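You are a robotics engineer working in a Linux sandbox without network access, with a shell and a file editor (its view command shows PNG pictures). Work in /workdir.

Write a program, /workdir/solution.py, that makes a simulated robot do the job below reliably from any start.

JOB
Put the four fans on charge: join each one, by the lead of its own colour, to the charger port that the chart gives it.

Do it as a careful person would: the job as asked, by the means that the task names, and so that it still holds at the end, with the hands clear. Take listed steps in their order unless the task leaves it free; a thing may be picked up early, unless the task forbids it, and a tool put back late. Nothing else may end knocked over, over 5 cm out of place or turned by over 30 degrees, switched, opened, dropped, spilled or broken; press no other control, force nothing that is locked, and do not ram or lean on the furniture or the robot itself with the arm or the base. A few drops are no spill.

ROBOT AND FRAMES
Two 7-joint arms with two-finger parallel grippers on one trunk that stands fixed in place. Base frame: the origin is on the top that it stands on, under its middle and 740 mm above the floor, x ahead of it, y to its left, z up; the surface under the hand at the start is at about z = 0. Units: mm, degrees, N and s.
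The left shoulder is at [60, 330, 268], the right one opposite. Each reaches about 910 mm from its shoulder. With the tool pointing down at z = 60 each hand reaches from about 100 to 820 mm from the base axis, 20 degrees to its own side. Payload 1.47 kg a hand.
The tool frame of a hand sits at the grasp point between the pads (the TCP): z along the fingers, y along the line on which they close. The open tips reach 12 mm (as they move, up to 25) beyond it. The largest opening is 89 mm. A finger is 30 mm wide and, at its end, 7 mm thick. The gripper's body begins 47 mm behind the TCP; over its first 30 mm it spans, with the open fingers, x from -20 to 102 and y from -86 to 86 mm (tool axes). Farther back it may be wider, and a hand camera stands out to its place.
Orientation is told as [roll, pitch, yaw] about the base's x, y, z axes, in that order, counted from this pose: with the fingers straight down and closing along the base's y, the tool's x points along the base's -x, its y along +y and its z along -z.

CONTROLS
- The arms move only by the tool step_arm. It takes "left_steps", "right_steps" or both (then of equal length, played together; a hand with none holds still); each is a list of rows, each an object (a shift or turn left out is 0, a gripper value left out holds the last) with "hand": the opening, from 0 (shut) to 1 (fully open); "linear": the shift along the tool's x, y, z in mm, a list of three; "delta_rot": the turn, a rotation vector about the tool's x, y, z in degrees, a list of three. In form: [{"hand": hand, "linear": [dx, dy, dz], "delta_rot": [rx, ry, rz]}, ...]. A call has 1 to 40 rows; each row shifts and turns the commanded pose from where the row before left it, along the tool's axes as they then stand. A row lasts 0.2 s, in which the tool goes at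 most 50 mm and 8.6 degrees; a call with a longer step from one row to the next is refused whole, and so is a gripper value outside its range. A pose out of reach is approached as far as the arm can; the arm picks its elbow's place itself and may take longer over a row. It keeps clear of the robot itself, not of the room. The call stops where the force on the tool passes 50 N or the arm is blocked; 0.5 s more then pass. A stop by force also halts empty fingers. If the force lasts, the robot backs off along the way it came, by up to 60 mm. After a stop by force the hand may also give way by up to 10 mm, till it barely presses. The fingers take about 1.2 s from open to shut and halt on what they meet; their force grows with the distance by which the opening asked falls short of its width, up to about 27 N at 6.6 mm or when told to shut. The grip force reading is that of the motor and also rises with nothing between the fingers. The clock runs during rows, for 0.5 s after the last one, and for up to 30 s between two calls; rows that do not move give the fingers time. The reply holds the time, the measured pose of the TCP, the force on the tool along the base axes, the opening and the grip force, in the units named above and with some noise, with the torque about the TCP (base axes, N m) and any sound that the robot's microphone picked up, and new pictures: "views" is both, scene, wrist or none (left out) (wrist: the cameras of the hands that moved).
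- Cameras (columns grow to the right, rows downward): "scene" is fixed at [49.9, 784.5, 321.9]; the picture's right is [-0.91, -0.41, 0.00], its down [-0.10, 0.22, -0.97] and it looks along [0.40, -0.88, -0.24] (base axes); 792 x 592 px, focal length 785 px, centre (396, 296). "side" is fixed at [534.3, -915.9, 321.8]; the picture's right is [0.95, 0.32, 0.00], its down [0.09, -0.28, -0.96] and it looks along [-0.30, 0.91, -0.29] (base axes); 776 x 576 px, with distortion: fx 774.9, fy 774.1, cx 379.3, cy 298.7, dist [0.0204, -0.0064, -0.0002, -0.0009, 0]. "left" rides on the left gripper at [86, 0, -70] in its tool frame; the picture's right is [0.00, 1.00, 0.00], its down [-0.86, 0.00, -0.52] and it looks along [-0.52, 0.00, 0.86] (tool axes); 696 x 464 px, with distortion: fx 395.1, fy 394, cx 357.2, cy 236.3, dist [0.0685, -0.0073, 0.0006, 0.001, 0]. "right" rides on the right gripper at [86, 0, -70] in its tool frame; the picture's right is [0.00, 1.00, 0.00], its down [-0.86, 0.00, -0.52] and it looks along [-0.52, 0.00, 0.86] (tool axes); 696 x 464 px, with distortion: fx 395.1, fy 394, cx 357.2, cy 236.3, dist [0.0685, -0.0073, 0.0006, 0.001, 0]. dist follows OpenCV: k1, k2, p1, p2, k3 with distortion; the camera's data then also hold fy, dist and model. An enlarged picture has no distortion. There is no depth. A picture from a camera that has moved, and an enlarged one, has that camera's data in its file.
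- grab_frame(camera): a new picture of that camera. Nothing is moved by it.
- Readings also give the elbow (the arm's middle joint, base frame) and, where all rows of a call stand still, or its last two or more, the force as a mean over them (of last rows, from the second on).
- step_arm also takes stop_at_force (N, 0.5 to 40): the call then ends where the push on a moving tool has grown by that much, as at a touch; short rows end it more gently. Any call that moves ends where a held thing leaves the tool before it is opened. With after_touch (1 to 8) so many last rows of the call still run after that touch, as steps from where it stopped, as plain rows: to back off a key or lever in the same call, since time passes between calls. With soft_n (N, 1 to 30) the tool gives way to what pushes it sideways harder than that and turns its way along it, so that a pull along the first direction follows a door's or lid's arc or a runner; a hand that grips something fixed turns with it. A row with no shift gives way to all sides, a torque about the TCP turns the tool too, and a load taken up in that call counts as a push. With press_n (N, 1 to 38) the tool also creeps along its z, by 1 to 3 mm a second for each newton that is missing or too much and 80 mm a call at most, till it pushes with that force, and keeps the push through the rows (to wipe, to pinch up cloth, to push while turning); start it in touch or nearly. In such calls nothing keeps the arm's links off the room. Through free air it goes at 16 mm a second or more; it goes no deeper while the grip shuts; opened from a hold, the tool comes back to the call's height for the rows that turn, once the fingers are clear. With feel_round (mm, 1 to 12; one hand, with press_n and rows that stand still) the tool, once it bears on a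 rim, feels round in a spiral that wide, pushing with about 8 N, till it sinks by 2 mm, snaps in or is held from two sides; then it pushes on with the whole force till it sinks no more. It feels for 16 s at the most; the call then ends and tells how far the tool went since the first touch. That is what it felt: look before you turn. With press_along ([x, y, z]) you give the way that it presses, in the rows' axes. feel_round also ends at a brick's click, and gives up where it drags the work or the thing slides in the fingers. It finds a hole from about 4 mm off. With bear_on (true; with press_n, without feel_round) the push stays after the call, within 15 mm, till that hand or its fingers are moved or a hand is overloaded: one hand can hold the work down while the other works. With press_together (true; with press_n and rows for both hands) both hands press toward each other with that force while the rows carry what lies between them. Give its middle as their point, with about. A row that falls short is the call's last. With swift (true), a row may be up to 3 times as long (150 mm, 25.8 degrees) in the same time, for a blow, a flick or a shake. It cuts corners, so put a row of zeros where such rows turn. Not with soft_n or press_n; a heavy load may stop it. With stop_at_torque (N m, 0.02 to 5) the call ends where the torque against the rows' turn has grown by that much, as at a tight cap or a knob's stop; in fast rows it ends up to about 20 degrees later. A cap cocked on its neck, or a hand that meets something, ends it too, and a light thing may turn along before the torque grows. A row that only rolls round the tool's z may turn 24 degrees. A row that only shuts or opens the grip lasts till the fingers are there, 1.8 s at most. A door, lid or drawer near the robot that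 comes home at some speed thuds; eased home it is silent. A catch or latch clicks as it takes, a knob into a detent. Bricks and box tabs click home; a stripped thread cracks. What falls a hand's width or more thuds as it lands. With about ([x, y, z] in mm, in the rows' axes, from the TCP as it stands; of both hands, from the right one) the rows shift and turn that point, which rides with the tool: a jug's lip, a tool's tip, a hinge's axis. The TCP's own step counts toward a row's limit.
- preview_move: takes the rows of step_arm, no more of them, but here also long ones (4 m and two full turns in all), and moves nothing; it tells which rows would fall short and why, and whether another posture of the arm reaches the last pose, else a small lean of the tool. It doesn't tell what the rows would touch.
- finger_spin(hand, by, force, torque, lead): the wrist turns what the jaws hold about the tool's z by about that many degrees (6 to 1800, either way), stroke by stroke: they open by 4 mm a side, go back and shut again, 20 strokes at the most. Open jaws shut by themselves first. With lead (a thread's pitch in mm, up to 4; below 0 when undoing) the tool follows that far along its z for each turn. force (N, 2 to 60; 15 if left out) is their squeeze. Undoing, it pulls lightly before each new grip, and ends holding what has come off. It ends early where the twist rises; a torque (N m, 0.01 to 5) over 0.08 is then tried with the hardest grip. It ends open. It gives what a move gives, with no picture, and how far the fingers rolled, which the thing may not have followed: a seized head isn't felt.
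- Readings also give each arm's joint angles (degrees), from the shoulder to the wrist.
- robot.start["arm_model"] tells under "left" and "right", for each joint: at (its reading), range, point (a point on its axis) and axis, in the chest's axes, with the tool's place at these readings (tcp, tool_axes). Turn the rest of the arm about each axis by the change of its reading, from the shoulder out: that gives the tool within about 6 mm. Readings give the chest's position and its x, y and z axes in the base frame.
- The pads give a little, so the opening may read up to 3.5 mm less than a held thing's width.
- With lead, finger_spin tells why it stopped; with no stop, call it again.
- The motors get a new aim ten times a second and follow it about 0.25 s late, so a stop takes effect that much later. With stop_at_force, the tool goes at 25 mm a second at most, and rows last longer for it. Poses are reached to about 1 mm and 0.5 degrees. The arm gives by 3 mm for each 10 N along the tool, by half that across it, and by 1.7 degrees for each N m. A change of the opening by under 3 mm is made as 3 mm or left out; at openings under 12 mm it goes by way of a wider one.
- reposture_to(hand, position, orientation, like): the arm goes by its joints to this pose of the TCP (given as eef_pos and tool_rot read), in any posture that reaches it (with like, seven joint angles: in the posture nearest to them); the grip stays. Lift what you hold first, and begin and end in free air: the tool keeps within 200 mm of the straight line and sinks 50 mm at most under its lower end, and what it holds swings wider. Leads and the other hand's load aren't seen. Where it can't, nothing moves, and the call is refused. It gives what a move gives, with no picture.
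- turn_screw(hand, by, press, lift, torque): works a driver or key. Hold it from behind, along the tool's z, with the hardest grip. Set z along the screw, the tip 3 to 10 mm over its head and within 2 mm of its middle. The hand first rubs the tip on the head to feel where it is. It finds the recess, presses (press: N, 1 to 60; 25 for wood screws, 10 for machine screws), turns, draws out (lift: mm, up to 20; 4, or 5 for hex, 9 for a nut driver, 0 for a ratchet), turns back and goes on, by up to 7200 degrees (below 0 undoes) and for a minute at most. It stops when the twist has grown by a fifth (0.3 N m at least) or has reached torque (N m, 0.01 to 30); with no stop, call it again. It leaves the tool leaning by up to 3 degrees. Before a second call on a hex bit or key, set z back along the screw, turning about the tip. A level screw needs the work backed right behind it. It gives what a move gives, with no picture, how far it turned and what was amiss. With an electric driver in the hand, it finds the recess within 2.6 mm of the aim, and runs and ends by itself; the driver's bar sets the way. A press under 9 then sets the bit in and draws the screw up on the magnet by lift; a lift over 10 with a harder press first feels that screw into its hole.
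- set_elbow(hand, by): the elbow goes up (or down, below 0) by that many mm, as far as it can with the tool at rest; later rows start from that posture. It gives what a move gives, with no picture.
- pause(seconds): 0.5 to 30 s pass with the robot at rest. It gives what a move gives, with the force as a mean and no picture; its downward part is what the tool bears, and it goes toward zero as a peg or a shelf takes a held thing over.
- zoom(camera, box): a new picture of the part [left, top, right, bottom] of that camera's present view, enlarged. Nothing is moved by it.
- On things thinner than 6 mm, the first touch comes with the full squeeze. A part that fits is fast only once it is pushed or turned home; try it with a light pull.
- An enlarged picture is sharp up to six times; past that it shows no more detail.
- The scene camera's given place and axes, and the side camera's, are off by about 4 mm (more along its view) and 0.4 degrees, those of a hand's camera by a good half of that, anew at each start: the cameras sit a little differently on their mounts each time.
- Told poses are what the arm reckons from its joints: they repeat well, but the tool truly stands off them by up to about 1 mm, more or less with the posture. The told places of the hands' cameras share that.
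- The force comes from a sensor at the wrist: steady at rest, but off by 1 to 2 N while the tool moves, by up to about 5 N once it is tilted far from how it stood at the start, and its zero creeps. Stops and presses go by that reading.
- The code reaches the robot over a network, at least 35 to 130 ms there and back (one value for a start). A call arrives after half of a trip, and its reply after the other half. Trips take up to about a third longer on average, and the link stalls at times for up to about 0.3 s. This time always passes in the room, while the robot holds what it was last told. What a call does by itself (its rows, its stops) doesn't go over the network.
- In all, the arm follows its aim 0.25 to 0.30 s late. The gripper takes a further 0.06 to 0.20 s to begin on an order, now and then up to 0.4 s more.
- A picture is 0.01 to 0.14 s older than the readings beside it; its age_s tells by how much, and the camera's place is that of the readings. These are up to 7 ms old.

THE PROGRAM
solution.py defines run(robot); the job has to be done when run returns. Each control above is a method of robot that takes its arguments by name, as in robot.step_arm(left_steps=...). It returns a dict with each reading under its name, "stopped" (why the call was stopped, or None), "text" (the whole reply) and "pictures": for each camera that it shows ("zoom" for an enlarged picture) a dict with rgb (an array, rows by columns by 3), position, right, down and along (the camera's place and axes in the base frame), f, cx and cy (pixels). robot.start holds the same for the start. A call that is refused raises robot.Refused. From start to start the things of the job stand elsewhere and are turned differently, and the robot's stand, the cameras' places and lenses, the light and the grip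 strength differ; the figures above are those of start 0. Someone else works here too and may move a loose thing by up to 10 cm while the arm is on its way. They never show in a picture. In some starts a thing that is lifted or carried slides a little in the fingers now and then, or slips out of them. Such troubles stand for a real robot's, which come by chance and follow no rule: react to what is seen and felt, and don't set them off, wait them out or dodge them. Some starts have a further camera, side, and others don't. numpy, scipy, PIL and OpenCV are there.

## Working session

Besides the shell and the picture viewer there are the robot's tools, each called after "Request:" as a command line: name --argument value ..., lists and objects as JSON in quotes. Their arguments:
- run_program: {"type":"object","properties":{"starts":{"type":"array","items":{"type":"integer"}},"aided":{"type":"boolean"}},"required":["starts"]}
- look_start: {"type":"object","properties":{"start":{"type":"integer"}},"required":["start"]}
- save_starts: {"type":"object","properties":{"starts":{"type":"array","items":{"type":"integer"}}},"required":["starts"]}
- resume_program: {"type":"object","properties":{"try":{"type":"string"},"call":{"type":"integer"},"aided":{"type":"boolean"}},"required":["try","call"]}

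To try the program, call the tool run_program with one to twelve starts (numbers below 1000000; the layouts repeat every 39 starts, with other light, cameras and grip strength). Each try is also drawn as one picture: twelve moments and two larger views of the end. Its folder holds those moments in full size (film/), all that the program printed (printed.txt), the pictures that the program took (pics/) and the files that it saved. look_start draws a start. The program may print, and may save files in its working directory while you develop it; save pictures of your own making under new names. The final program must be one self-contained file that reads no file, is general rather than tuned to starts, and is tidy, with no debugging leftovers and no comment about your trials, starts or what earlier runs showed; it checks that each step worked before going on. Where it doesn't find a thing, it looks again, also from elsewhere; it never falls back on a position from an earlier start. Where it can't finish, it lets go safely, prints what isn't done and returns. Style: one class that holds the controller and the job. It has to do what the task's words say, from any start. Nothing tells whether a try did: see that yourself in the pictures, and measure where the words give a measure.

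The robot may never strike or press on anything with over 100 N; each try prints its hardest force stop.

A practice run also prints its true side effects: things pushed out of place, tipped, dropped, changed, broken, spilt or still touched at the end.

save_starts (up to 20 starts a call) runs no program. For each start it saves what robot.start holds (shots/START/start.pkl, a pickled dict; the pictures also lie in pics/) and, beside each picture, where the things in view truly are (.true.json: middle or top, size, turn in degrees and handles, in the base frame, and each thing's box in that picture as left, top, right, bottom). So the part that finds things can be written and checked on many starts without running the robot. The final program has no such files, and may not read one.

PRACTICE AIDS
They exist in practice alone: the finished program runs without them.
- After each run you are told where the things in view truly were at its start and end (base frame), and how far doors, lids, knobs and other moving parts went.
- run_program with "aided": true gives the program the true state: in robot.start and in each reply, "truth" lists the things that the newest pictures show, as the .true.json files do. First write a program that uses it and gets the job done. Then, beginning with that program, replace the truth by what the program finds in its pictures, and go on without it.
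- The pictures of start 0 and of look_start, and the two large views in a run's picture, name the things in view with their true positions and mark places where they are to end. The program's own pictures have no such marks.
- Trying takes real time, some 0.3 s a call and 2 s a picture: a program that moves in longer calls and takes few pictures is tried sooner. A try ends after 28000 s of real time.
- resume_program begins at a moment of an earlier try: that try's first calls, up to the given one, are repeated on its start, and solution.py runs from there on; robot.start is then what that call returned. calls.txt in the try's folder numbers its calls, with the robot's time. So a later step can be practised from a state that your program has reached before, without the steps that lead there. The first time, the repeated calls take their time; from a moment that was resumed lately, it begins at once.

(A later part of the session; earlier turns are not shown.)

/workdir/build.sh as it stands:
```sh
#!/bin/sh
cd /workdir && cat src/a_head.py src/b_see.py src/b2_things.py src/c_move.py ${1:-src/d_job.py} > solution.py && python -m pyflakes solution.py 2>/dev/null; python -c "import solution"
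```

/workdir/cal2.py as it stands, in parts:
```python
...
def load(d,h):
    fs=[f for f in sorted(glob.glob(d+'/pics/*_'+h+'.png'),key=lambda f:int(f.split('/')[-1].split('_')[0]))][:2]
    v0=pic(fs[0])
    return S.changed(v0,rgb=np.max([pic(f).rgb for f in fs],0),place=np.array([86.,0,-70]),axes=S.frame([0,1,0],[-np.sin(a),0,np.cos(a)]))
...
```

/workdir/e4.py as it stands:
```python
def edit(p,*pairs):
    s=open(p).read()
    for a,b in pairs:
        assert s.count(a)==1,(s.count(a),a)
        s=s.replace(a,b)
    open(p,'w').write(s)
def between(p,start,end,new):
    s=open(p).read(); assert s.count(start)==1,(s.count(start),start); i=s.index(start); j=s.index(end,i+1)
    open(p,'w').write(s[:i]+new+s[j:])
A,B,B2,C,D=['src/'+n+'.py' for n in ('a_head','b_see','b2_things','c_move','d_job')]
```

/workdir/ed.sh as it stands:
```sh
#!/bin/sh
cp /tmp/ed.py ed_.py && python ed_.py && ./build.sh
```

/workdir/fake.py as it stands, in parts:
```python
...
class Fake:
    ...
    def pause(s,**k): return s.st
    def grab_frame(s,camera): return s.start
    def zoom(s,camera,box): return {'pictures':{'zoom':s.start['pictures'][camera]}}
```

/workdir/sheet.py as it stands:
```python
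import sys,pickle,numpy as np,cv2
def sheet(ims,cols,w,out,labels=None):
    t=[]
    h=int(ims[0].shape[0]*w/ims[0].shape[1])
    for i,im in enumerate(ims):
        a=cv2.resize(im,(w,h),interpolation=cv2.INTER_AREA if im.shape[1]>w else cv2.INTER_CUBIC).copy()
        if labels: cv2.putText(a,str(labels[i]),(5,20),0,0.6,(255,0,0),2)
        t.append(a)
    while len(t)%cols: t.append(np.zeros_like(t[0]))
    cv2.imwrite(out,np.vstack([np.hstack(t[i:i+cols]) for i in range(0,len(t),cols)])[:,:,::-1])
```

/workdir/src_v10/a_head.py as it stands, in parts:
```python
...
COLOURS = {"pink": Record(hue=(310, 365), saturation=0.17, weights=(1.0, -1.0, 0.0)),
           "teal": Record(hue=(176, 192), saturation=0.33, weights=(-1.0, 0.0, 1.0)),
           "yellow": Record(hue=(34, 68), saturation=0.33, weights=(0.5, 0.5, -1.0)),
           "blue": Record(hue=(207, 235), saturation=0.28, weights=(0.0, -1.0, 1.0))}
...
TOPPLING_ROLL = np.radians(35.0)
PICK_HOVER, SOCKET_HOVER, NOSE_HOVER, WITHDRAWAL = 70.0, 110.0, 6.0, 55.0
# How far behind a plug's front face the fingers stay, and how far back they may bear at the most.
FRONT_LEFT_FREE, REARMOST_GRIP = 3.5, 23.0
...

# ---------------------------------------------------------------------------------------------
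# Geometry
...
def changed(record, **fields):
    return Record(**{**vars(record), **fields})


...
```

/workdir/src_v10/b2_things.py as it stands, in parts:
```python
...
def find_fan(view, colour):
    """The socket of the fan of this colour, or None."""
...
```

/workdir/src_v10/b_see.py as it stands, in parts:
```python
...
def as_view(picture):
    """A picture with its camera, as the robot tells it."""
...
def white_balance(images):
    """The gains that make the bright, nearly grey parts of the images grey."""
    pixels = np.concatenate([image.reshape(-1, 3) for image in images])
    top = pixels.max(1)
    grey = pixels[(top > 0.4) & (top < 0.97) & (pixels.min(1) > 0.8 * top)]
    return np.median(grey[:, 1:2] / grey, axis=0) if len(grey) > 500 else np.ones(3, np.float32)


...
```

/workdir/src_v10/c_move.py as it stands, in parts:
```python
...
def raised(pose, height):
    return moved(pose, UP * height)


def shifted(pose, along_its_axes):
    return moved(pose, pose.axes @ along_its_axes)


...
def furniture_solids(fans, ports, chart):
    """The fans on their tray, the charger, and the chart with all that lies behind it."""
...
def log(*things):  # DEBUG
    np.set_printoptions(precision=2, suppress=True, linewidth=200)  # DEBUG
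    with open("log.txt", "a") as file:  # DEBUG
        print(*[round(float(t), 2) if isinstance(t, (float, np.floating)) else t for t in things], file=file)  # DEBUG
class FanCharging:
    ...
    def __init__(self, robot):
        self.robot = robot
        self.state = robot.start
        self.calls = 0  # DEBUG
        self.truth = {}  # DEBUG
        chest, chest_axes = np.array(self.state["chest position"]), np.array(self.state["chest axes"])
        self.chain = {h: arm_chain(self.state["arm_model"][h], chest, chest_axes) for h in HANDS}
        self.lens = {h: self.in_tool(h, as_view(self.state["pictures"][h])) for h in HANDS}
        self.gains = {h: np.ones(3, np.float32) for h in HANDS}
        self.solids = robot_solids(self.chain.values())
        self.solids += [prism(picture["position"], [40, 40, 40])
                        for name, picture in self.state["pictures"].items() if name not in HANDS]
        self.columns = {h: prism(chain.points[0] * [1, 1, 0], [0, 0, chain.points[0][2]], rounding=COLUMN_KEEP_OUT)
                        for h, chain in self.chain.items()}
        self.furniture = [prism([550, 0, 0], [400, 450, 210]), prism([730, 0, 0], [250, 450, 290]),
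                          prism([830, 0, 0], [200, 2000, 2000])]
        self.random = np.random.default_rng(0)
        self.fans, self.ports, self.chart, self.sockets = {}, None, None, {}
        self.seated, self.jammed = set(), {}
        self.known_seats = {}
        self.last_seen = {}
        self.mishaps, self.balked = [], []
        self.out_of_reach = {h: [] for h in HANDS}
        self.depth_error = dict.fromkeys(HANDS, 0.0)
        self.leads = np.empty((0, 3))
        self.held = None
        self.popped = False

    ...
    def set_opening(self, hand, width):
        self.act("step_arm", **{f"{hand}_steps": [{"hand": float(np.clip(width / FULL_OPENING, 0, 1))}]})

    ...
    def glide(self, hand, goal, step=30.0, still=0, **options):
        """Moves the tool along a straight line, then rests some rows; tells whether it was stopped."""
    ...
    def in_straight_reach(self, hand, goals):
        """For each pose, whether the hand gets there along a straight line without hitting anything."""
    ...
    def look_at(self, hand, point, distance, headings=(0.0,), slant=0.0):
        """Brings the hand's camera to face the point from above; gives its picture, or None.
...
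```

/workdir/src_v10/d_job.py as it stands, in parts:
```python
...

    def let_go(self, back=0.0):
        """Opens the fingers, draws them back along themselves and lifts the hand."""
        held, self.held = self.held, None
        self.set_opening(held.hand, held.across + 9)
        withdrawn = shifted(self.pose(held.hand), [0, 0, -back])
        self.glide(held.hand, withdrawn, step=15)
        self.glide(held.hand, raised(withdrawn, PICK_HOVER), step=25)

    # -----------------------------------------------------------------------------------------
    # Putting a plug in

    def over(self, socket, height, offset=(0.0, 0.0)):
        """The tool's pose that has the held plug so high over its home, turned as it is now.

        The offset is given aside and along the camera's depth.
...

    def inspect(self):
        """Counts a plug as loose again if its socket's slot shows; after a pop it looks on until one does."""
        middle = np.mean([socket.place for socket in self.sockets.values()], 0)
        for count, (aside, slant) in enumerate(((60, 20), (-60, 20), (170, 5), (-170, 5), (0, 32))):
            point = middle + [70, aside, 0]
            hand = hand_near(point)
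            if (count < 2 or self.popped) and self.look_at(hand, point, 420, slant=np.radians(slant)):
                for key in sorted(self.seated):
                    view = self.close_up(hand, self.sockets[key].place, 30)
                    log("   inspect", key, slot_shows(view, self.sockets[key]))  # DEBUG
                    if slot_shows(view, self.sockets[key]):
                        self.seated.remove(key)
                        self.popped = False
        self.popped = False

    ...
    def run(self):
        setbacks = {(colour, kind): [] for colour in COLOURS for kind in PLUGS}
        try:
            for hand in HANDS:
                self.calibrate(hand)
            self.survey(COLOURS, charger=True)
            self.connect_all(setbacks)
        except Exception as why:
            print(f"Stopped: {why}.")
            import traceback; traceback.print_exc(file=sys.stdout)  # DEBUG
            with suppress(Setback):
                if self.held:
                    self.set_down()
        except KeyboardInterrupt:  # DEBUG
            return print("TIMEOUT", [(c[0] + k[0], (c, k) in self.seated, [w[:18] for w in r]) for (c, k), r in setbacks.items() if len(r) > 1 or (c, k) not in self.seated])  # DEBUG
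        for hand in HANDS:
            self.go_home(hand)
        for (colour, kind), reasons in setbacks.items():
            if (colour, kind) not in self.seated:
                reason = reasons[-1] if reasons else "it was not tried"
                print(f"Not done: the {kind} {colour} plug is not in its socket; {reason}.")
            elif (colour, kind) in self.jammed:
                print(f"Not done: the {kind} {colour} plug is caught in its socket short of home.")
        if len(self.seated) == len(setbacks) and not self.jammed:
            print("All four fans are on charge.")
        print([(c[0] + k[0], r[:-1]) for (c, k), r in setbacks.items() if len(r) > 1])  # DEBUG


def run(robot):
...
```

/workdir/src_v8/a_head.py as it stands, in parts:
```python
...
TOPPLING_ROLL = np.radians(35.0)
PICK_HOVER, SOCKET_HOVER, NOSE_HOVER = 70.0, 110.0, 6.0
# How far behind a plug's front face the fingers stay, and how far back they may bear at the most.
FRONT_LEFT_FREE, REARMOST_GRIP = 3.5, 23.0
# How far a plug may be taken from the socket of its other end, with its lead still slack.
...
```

View /workdir/v/o.png

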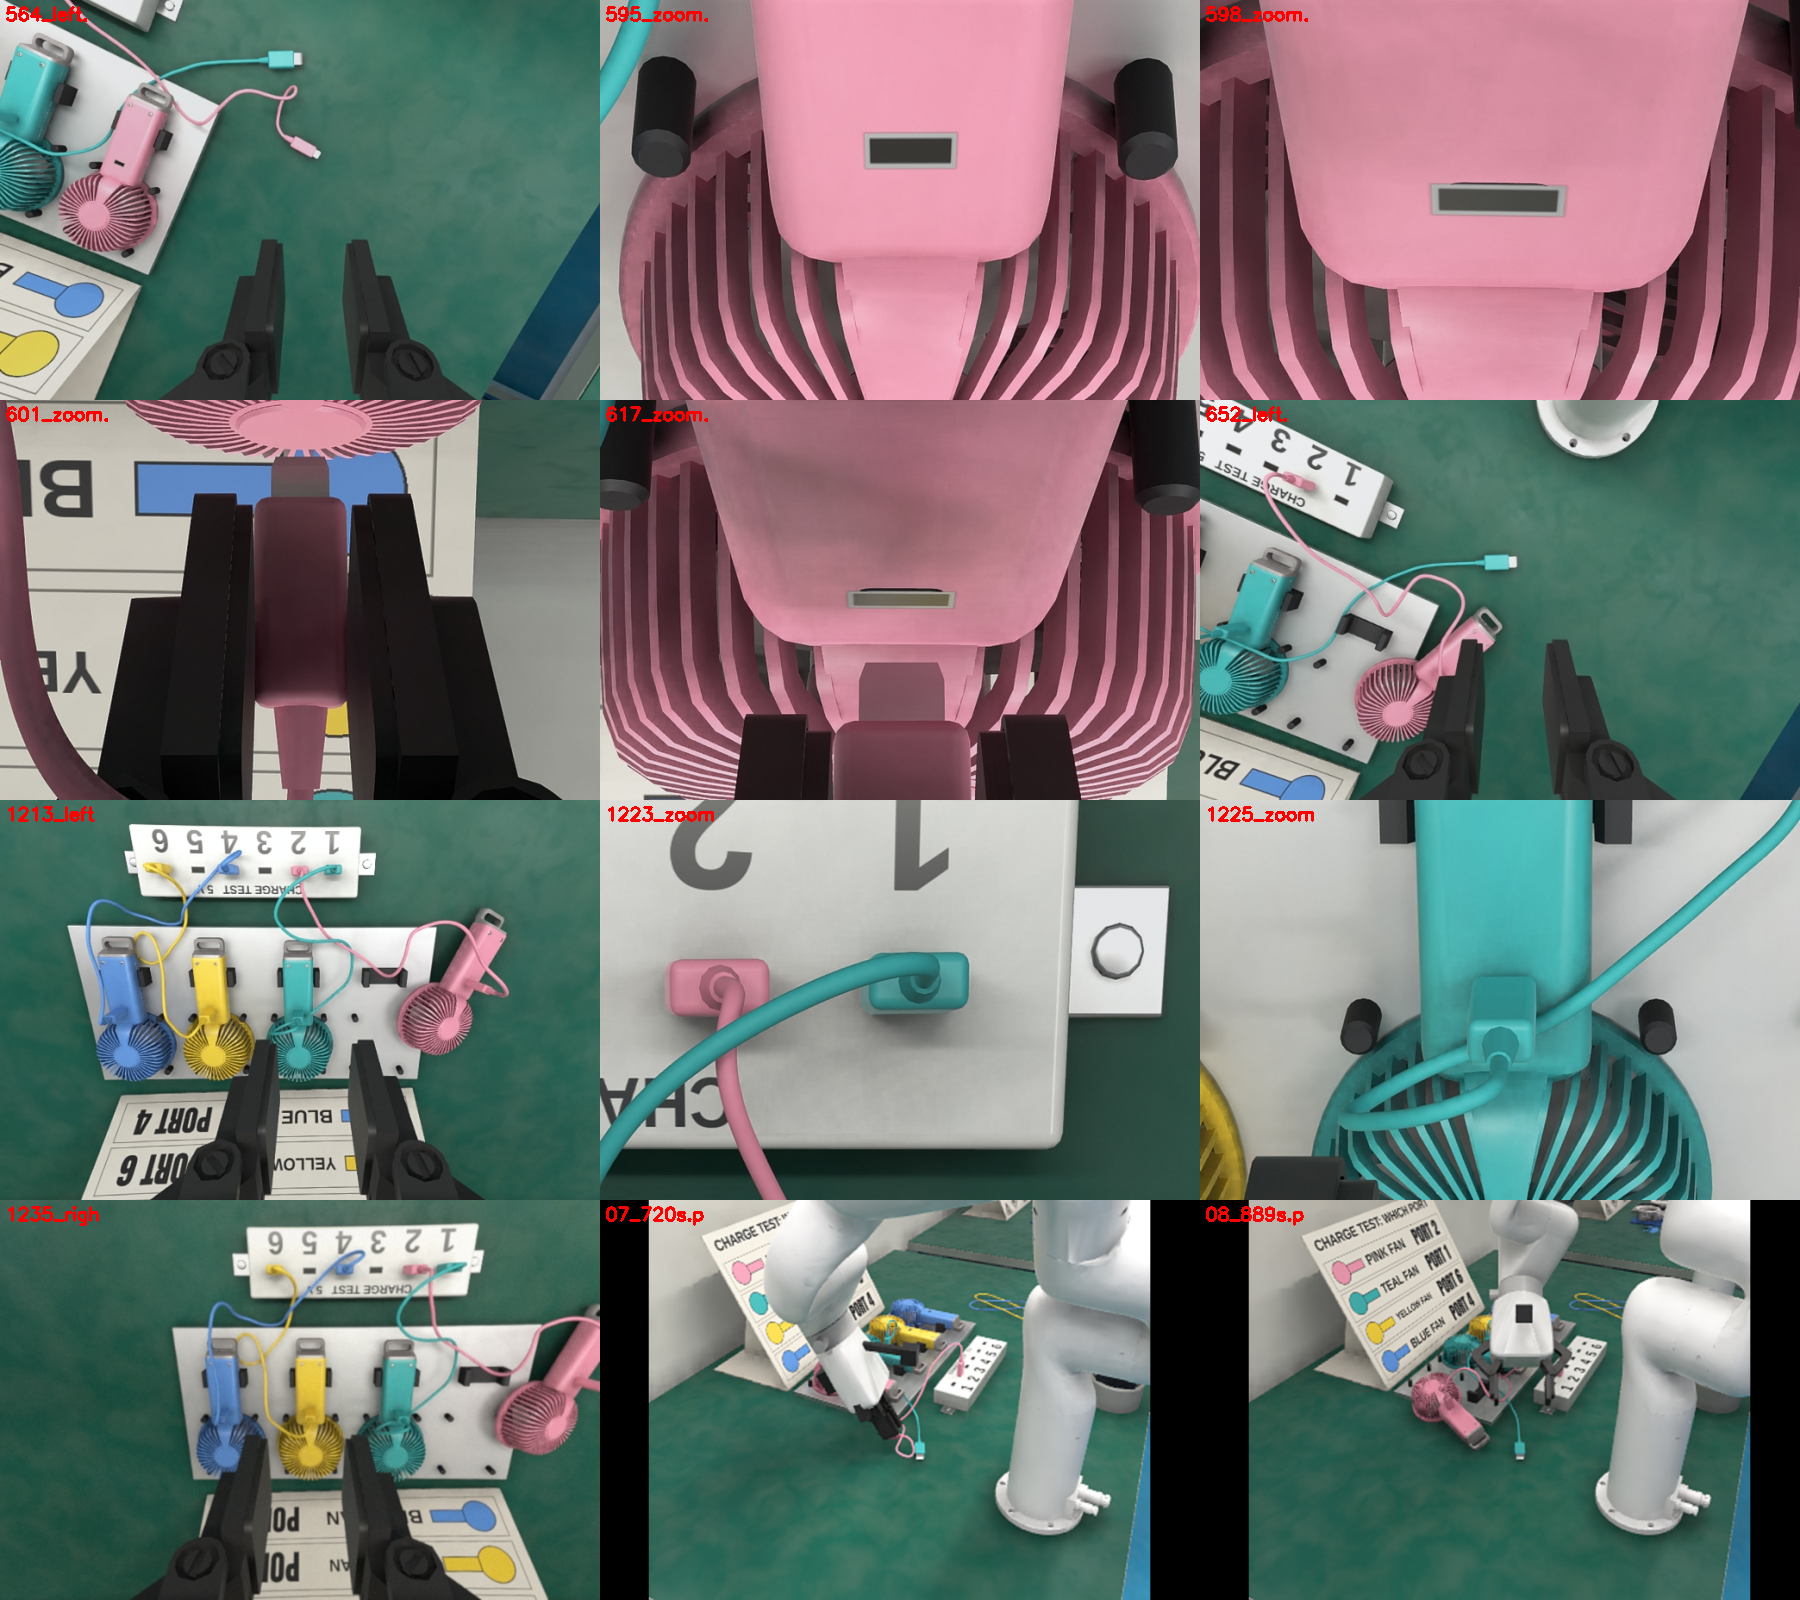

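```bash
cd /workdir; cp solution.py final_v10.py; cat runs/035_start20832/pics/652_left.json; cat runs/035_start20832/pics/617_zoom.json; cat > solution.py <<'E'
import numpy as np
from scipy.spatial.transform import Rotation
FD=np.diag([-1.,1,-1])
def run(robot):
    st=robot.start
    def pose(): return np.array(st['left_eef_pos']), Rotation.from_euler('xyz',st['left_tool_rot'],degrees=True).as_matrix()@FD
    def move(d,n):
        nonlocal st
        p,R=pose(); st=robot.step_arm(left_steps=[{'linear':(np.array(d)@R/n).tolist()}]*n)
    def show(tag):
        nonlocal st
        st=robot.pause(seconds=0.6)
        print(tag,st['left_eef_pos'],st['left_tool_rot'],st['left_force'],st['left_grip_width'],[l for l in st['text'].split('\n') if 'heard' in l])
        robot.zoom(camera='scene',box=[180,20,580,320]); robot.grab_frame(camera='left')
    show('open')
    p,R=pose()
    move(-55*R[:,2],4); show('back')
    move([0,0,70],3); show('up')
    move([0,0,60],3); show('up2')
    move([0,60,20],3); show('side')
E
```

```text
{"position": [248.7, 319.7, 395.1], "right": [-0.4218, 0.9067, 0.0013], "down": [0.8977, 0.4174, 0.1407], "along": [0.127, 0.0606, -0.9901], "f": 395.1, "cx": 357.2, "cy": 236.3, "fy": 394.0, "dist": [0.0685, -0.0073, 0.0006, 0.001, 0], "model": "radial", "age_s": 0.035}{"position": [295.2, 209.2, 90.1], "right": [-0.0046, 1.0, -0.0043], "down": [0.3531, 0.0057, 0.9356], "along": [0.9356, 0.0028, -0.3532], "f": 1664.1, "cx": 321.9, "cy": 186.9, "age_s": 0.038}
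```

Request:
resume_program --try "035_start20832" --call 590 --aided true

```text
start 20832: the program ran to its end; ended at 875 s after 19 calls; force stops 0; side effects: none; picture: runs/036_start20832/film.png
truly, at the start (base frame, mm): pink charging lead middle [301.0, 536.0, 2.0]; large pink plug middle [178.0, 486.0, 5.0], turned -57.0 degrees; small pink plug middle [205.0, 446.0, 5.0], turned -57.0 degrees; teal charging lead middle [384.0, 307.0, 2.0]; large teal plug middle [255.0, 340.0, 5.0], turned -94.0 degrees; small teal plug middle [253.0, 292.0, 5.0], turned -94.0 degrees; yellow charging lead middle [304.0, -313.0, 3.0]; large yellow plug middle [192.0, -241.0, 5.0], turned -108.0 degrees; small yellow plug middle [176.0, -287.0, 5.0], turned -110.0 degrees; blue charging lead middle [304.0, -320.0, 3.0]; large blue plug middle [178.0, -346.0, 5.0], turned -78.0 degrees; small blue plug middle [190.0, -389.0, 5.0], turned -73.0 degrees; blue hand fan middle [442.0, -109.0, 31.0], turned -90.0 degrees; yellow hand fan middle [442.0, -3.0, 31.0], turned -90.0 degrees; pink hand fan middle [442.0, 209.0, 31.0], turned -90.0 degrees; teal hand fan middle [442.0, 103.0, 31.0], turned -90.0 degrees
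truly, at the end (base frame, mm): pink charging lead middle [367.0, 139.0, 67.0]; large pink plug middle [272.0, 105.0, 45.0], turned 91.0 degrees; small pink plug middle [430.0, 209.0, 58.0], turned 91.0 degrees; teal charging lead middle [393.0, 156.0, 37.0]; large teal plug middle [263.0, 309.0, 5.0], turned -153.0 degrees; small teal plug middle [433.0, 103.0, 58.0], turned 90.0 degrees; yellow charging lead middle [304.0, -313.0, 3.0]; large yellow plug middle [192.0, -241.0, 5.0], turned -108.0 degrees; small yellow plug middle [176.0, -287.0, 5.0], turned -110.0 degrees; blue charging lead middle [304.0, -320.0, 3.0]; large blue plug middle [178.0, -346.0, 5.0], turned -78.0 degrees; small blue plug middle [190.0, -389.0, 5.0], turned -73.0 degrees; pink hand fan middle [440.0, 209.0, 31.0], turned -90.0 degrees; teal hand fan middle [443.0, 103.0, 31.0], turned -90.0 degrees; yellow hand fan middle [442.0, -3.0, 31.0], turned -90.0 degrees; port chart middle [665.0, 58.0, 133.0], turned -88.0 degrees
open [405.8, 208.9, 74.1] [-0.3, -38.2, 0.4] [0.2, 0.3, 1.2] 21.8 []
back [371.8, 209.4, 117.5] [-0.3, -38.2, 0.4] [0.1, 0.3, 1.2] 21.8 []
up [371.4, 209.9, 187.1] [-0.3, -38.2, 0.4] [0.0, 0.1, 1.0] 21.8 []
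up2 [371.6, 209.4, 247.1] [-0.3, -38.2, 0.4] [-0.2, 0.7, 1.3] 21.8 []
side [371.2, 269.2, 267.2] [-0.3, -38.2, 0.4] [0.1, 0.3, 1.1] 21.8 []
```

```bash
cd /workdir; cp final_v10.py solution.py; python - <<'E'
import cv2,glob
from sheet import sheet
d='runs/036_start20832/pics/'
fs=sorted(glob.glob(d+'*.png'), key=lambda f:int(f.split('/')[-1].split('_')[0]))
print(fs)
sel=[f for f in fs if not f.split('/')[-1].startswith('000')]
sheet([cv2.imread(f)[:,:,::-1] for f in sel],4,480,'v/o.png',[f.split('/')[-1][:9] for f in sel])
E
```

```text
['runs/036_start20832/pics/648_zoom.png', 'runs/036_start20832/pics/649_left.png', 'runs/036_start20832/pics/652_zoom.png', 'runs/036_start20832/pics/653_left.png', 'runs/036_start20832/pics/656_zoom.png', 'runs/036_start20832/pics/657_left.png', 'runs/036_start20832/pics/660_zoom.png', 'runs/036_start20832/pics/661_left.png', 'runs/036_start20832/pics/664_zoom.png', 'runs/036_start20832/pics/665_left.png']
```

View /workdir/v/o.png

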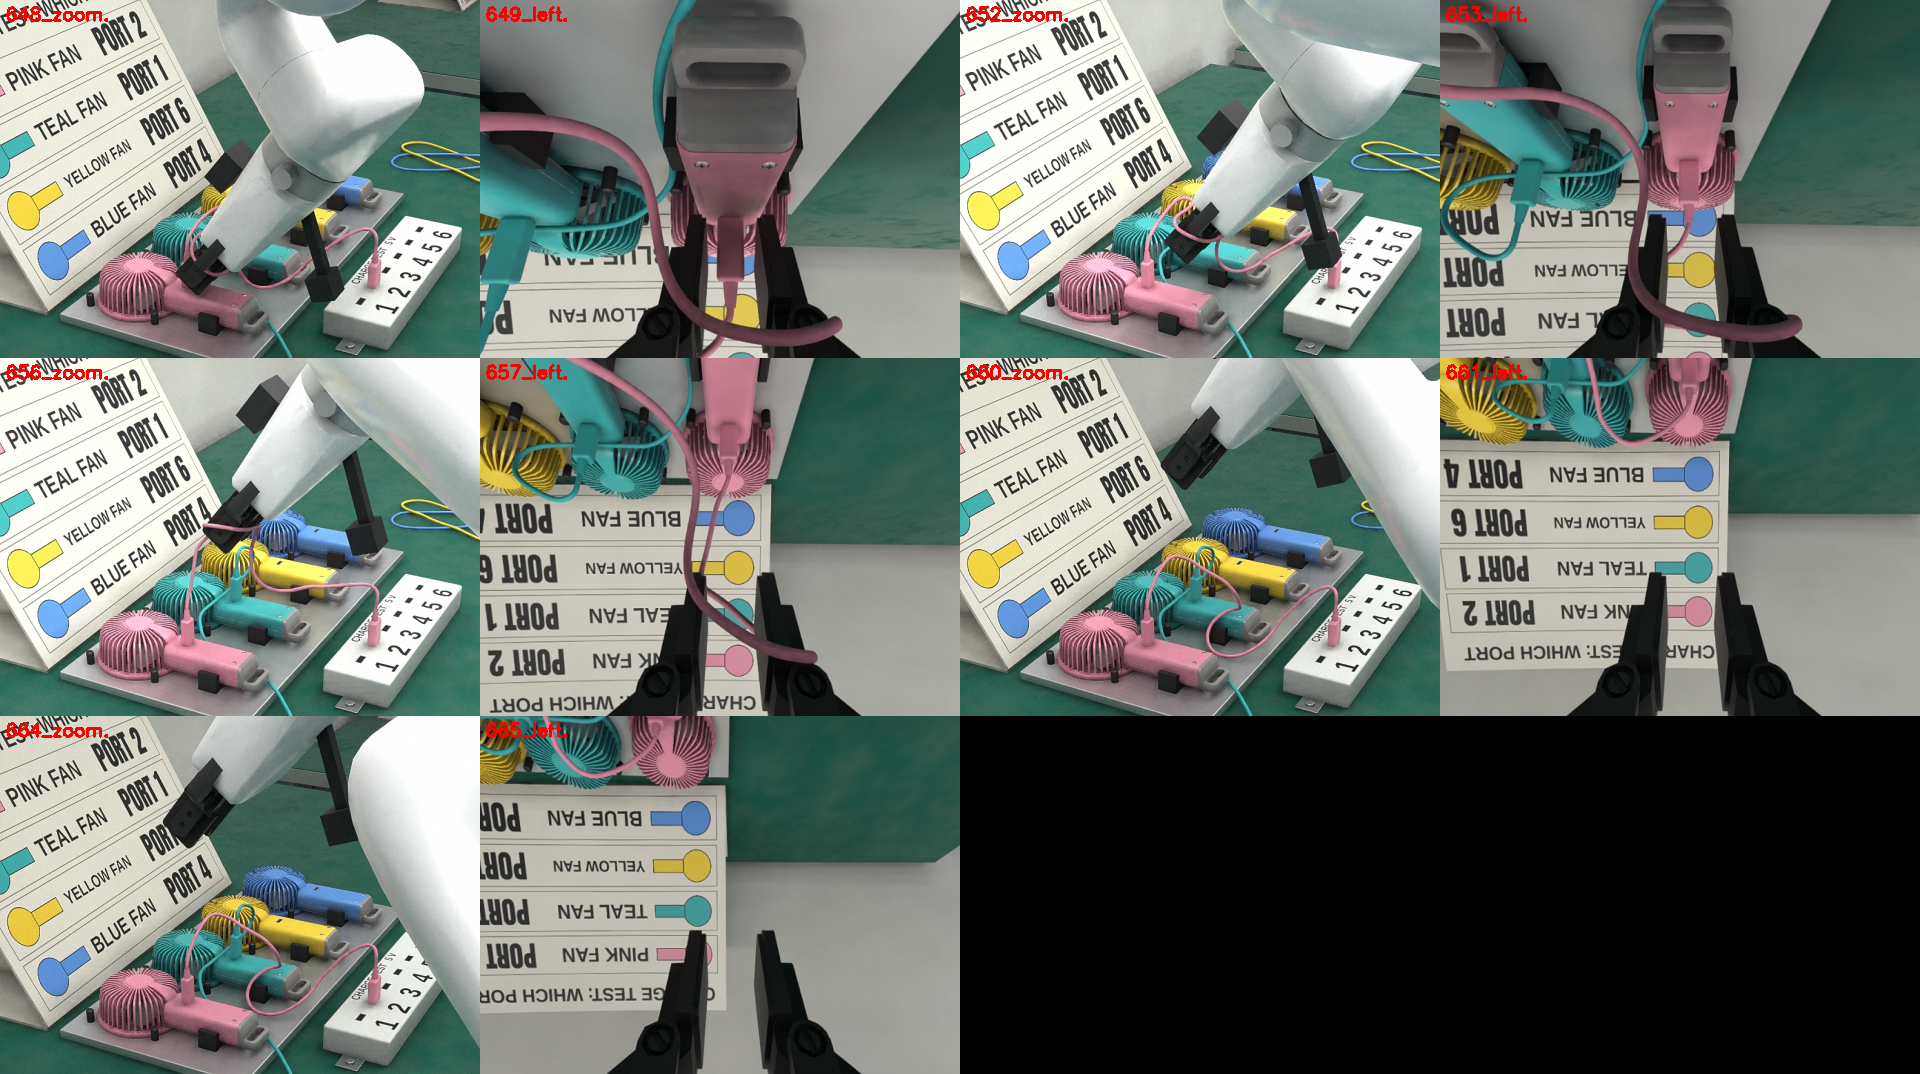

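```bash
cd /workdir; cat > /tmp/ed.py <<'E'
from e4 import *
between(D,'    def let_go(self, back=0.0):','    # ------','''    def let_go(self, back=0.0):
        """Opens the fingers, draws them back along themselves and lifts the hand.

        It goes straight up as far as it can, so that a lead that is wound round the fingers slides off.
        """
        held, self.held = self.held, None
        self.set_opening(held.hand, held.across + 9)
        withdrawn = shifted(self.pose(held.hand), [0, 0, -back])
        self.glide(held.hand, withdrawn, step=15)
        goals = [raised(withdrawn, rise) for rise in PARTING_RISES]
        log("   rises", self.in_straight_reach(held.hand, goals))  # DEBUG
        self.glide(held.hand, next(compress(goals, self.in_straight_reach(held.hand, goals)), goals[-1]), step=20)

''')
edit(A,('''PICK_HOVER, SOCKET_HOVER, NOSE_HOVER, WITHDRAWAL = 70.0, 110.0, 6.0, 55.0
''','''PICK_HOVER, SOCKET_HOVER, NOSE_HOVER = 70.0, 110.0, 6.0
WITHDRAWAL, PARTING_RISES = 55.0, (160.0, 130.0, 100.0, 70.0)
'''))
edit(C,('''        self.seated, self.jammed = set(), {}
''','''        self.seated, self.jammed, self.displaced = set(), {}, set()
'''))
edit(D,('''    def inspect(self):
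''','''    def notice_displaced_fans(self, view):
        """Takes note of the fans that the view shows away from their places."""
        for colour in COLOURS:
            fan = find_fan(view, colour)
            if fan and np.linalg.norm(fan.place - self.fans[colour].place) > 15:
                log("   displaced", colour, fan.place)  # DEBUG
                self.fans[colour] = self.sockets[colour, "small"] = fan
                self.furniture += furniture_solids([fan], self.ports, self.chart)
                self.known_seats.clear()
                self.displaced.add(colour)

    def inspect(self):
'''),
('''            if (count < 2 or self.popped) and self.look_at(hand, point, 420, slant=np.radians(slant)):
''','''            if (count < 2 or self.popped) and (overview := self.look_at(hand, point, 420, slant=np.radians(slant))):
                self.notice_displaced_fans(overview)
'''),
('''            print("All four fans are on charge.")
''','''            print("All four fans are on charge.")
        for colour in sorted(self.displaced):
            print(f"The {colour} fan is out of its place.")
'''))
E
./ed.sh; python strip.py
cat > m66.py <<'E'
import glob,json,re,cv2,numpy as np,time,solution as S
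worst=[]
for run in sorted(glob.glob('runs/03[345]_*')):
    fs=sorted([f for f in glob.glob(run+'/pics/*.png') if not f.split('/')[-1].startswith('000')],key=lambda f:int(f.split('/')[-1].split('_')[0]))
    wide=[f for f in fs if 'zoom' not in f]
    def view(f):
        j=json.load(open(f[:-3]+'json')); j['rgb']=cv2.imread(f)[:,:,::-1]; v=S.as_view(j)
        g=S.white_balance([v.rgb]); return S.changed(v,rgb=np.minimum(v.rgb*g,g.min()).astype(np.float32))
    first={}
    for f in wide[2:5]:
        v=view(f)
        for c in S.COLOURS:
            if c not in first and (x:=S.find_fan(v,c)): first[c]=x
    t=time.process_time(); out=[]
    for f in wide[-2:]:
        v=view(f)
        out.append([None if not (x:=S.find_fan(v,c)) or c not in first else round(float(np.linalg.norm(x.place-first[c].place)),1) for c in S.COLOURS])
    print(run[5:],out,round(time.process_time()-t,1))
E
python m66.py; cp final_v10.py solution.py
```

```text
unused top set()
unused methods []
unused methods []
unused methods ['__init__']
unread attrs set()
unread fields set()
unused in fitted_lens {'eye'}
unused in fit_slot {'eye'}
2068 lines
033_start179 [[None, 8.2, 8.1, None], [None, None, 7.8, 8.7]] 4.6
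033_start185 [[None, 8.2, 8.0, None], [None, 7.4, 4.7, 10.9]] 4.9
033_start195 [[None, 9.4, 8.5, None], [None, None, 6.9, 1.5]] 5.0
033_start197 [[None, 7.7, None, None], [None, None, 13.1, None]] 4.9
033_start200 [[None, None, None, 15.2], [None, None, 7.2, 19.6]] 4.4
033_start201 [[None, 9.1, 6.0, None], [None, 13.0, 9.9, None]] 6.3
033_start213 [[8.1, 9.1, 8.6, None], [None, None, 9.1, 10.4]] 5.0
033_start217 [[None, 7.3, 7.9, None], [None, 6.1, 6.4, 7.9]] 4.7
033_start218 [[None, 9.4, 9.1, None], [None, 10.2, 7.4, None]] 4.4
033_start224 [[None, 8.1, None, None], [None, 12.2, 7.6, None]] 4.7
034_start30 [[None, 9.4, 8.3, None], [None, 11.6, 9.4, None]] 5.7
034_start31 [[None, 8.2, 7.1, None], [None, 10.5, 9.4, None]] 8.8
034_start32 [[None, 9.0, 6.6, None], [None, 16.3, 13.4, None]] 5.7
034_start328 [[None, 8.2, 7.7, None], [None, 11.4, 10.5, None]] 4.7
034_start33 [[None, 9.2, 7.9, None], [None, None, 9.1, 9.0]] 4.6
034_start34 [[None, 8.8, 9.7, None], [None, 9.9, 8.2, None]] 4.6
034_start35 [[None, 7.4, None, None], [None, 11.6, 6.6, None]] 4.6
034_start36 [[None, 7.9, 4.8, None], [None, 9.4, 7.4, None]] 4.4
034_start37 [[None, 8.3, None, None], [None, 8.3, 5.3, 8.1]] 6.0
034_start38 [[None, 9.5, 7.5, None], [None, None, 11.0, None]] 4.5
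035_start10259 [[None, 7.4, 5.5, None], [3.6, None, 5.4, 8.9]] 5.1
035_start12718 [[None, 8.7, 6.6, None], [None, 6.6, 5.7, None]] 4.7
035_start14847 [[None, 8.3, 5.8, None], [None, 17.5, 15.1, None]] 4.4
035_start1721 [[None, 9.0, 7.4, None], [None, 6.6, None, 7.5]] 4.4
035_start20832 [[90.7, 6.9, 7.8, None], [83.4, 12.4, 8.4, None]] 4.4
035_start21763 [[None, 8.3, None, None], [None, 10.8, 9.6, None]] 6.3
035_start2481 [[None, 12.8, 8.6, None], [None, 14.6, 8.4, None]] 4.4
035_start39058 [[None, 8.4, 5.8, None], [None, None, 6.8, None]] 4.5
035_start41444 [[None, 7.6, None, None], [None, 8.9, 7.4, None]] 5.9
035_start43354 [[None, 8.2, None, None], [None, 13.3, 12.2, None]] 4.4
035_start49881 [[None, 8.4, 6.8, None], [None, None, 7.8, None]] 4.3
035_start51375 [[None, 8.3, 8.5, None], [None, 6.8, 7.4, None]] 6.3
```

```bash
cd /workdir; cat > /tmp/ed.py <<'E'
from e4 import *
edit(D,('np.linalg.norm(fan.place - self.fans[colour].place) > 15','np.linalg.norm(fan.place - self.fans[colour].place) > 40'))
E
./ed.sh; grep -c DEBUG solution.py; python - <<'E'
import random
print([20832]+[39*random.randrange(12,2000)+l for l in (16,16,21,22,23,18,6,29,8,13,17)])
E
```

```text
71
[20832, 57814, 68500, 42531, 57040, 55520, 45999, 76524, 5294, 58742, 55900, 67526]
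```

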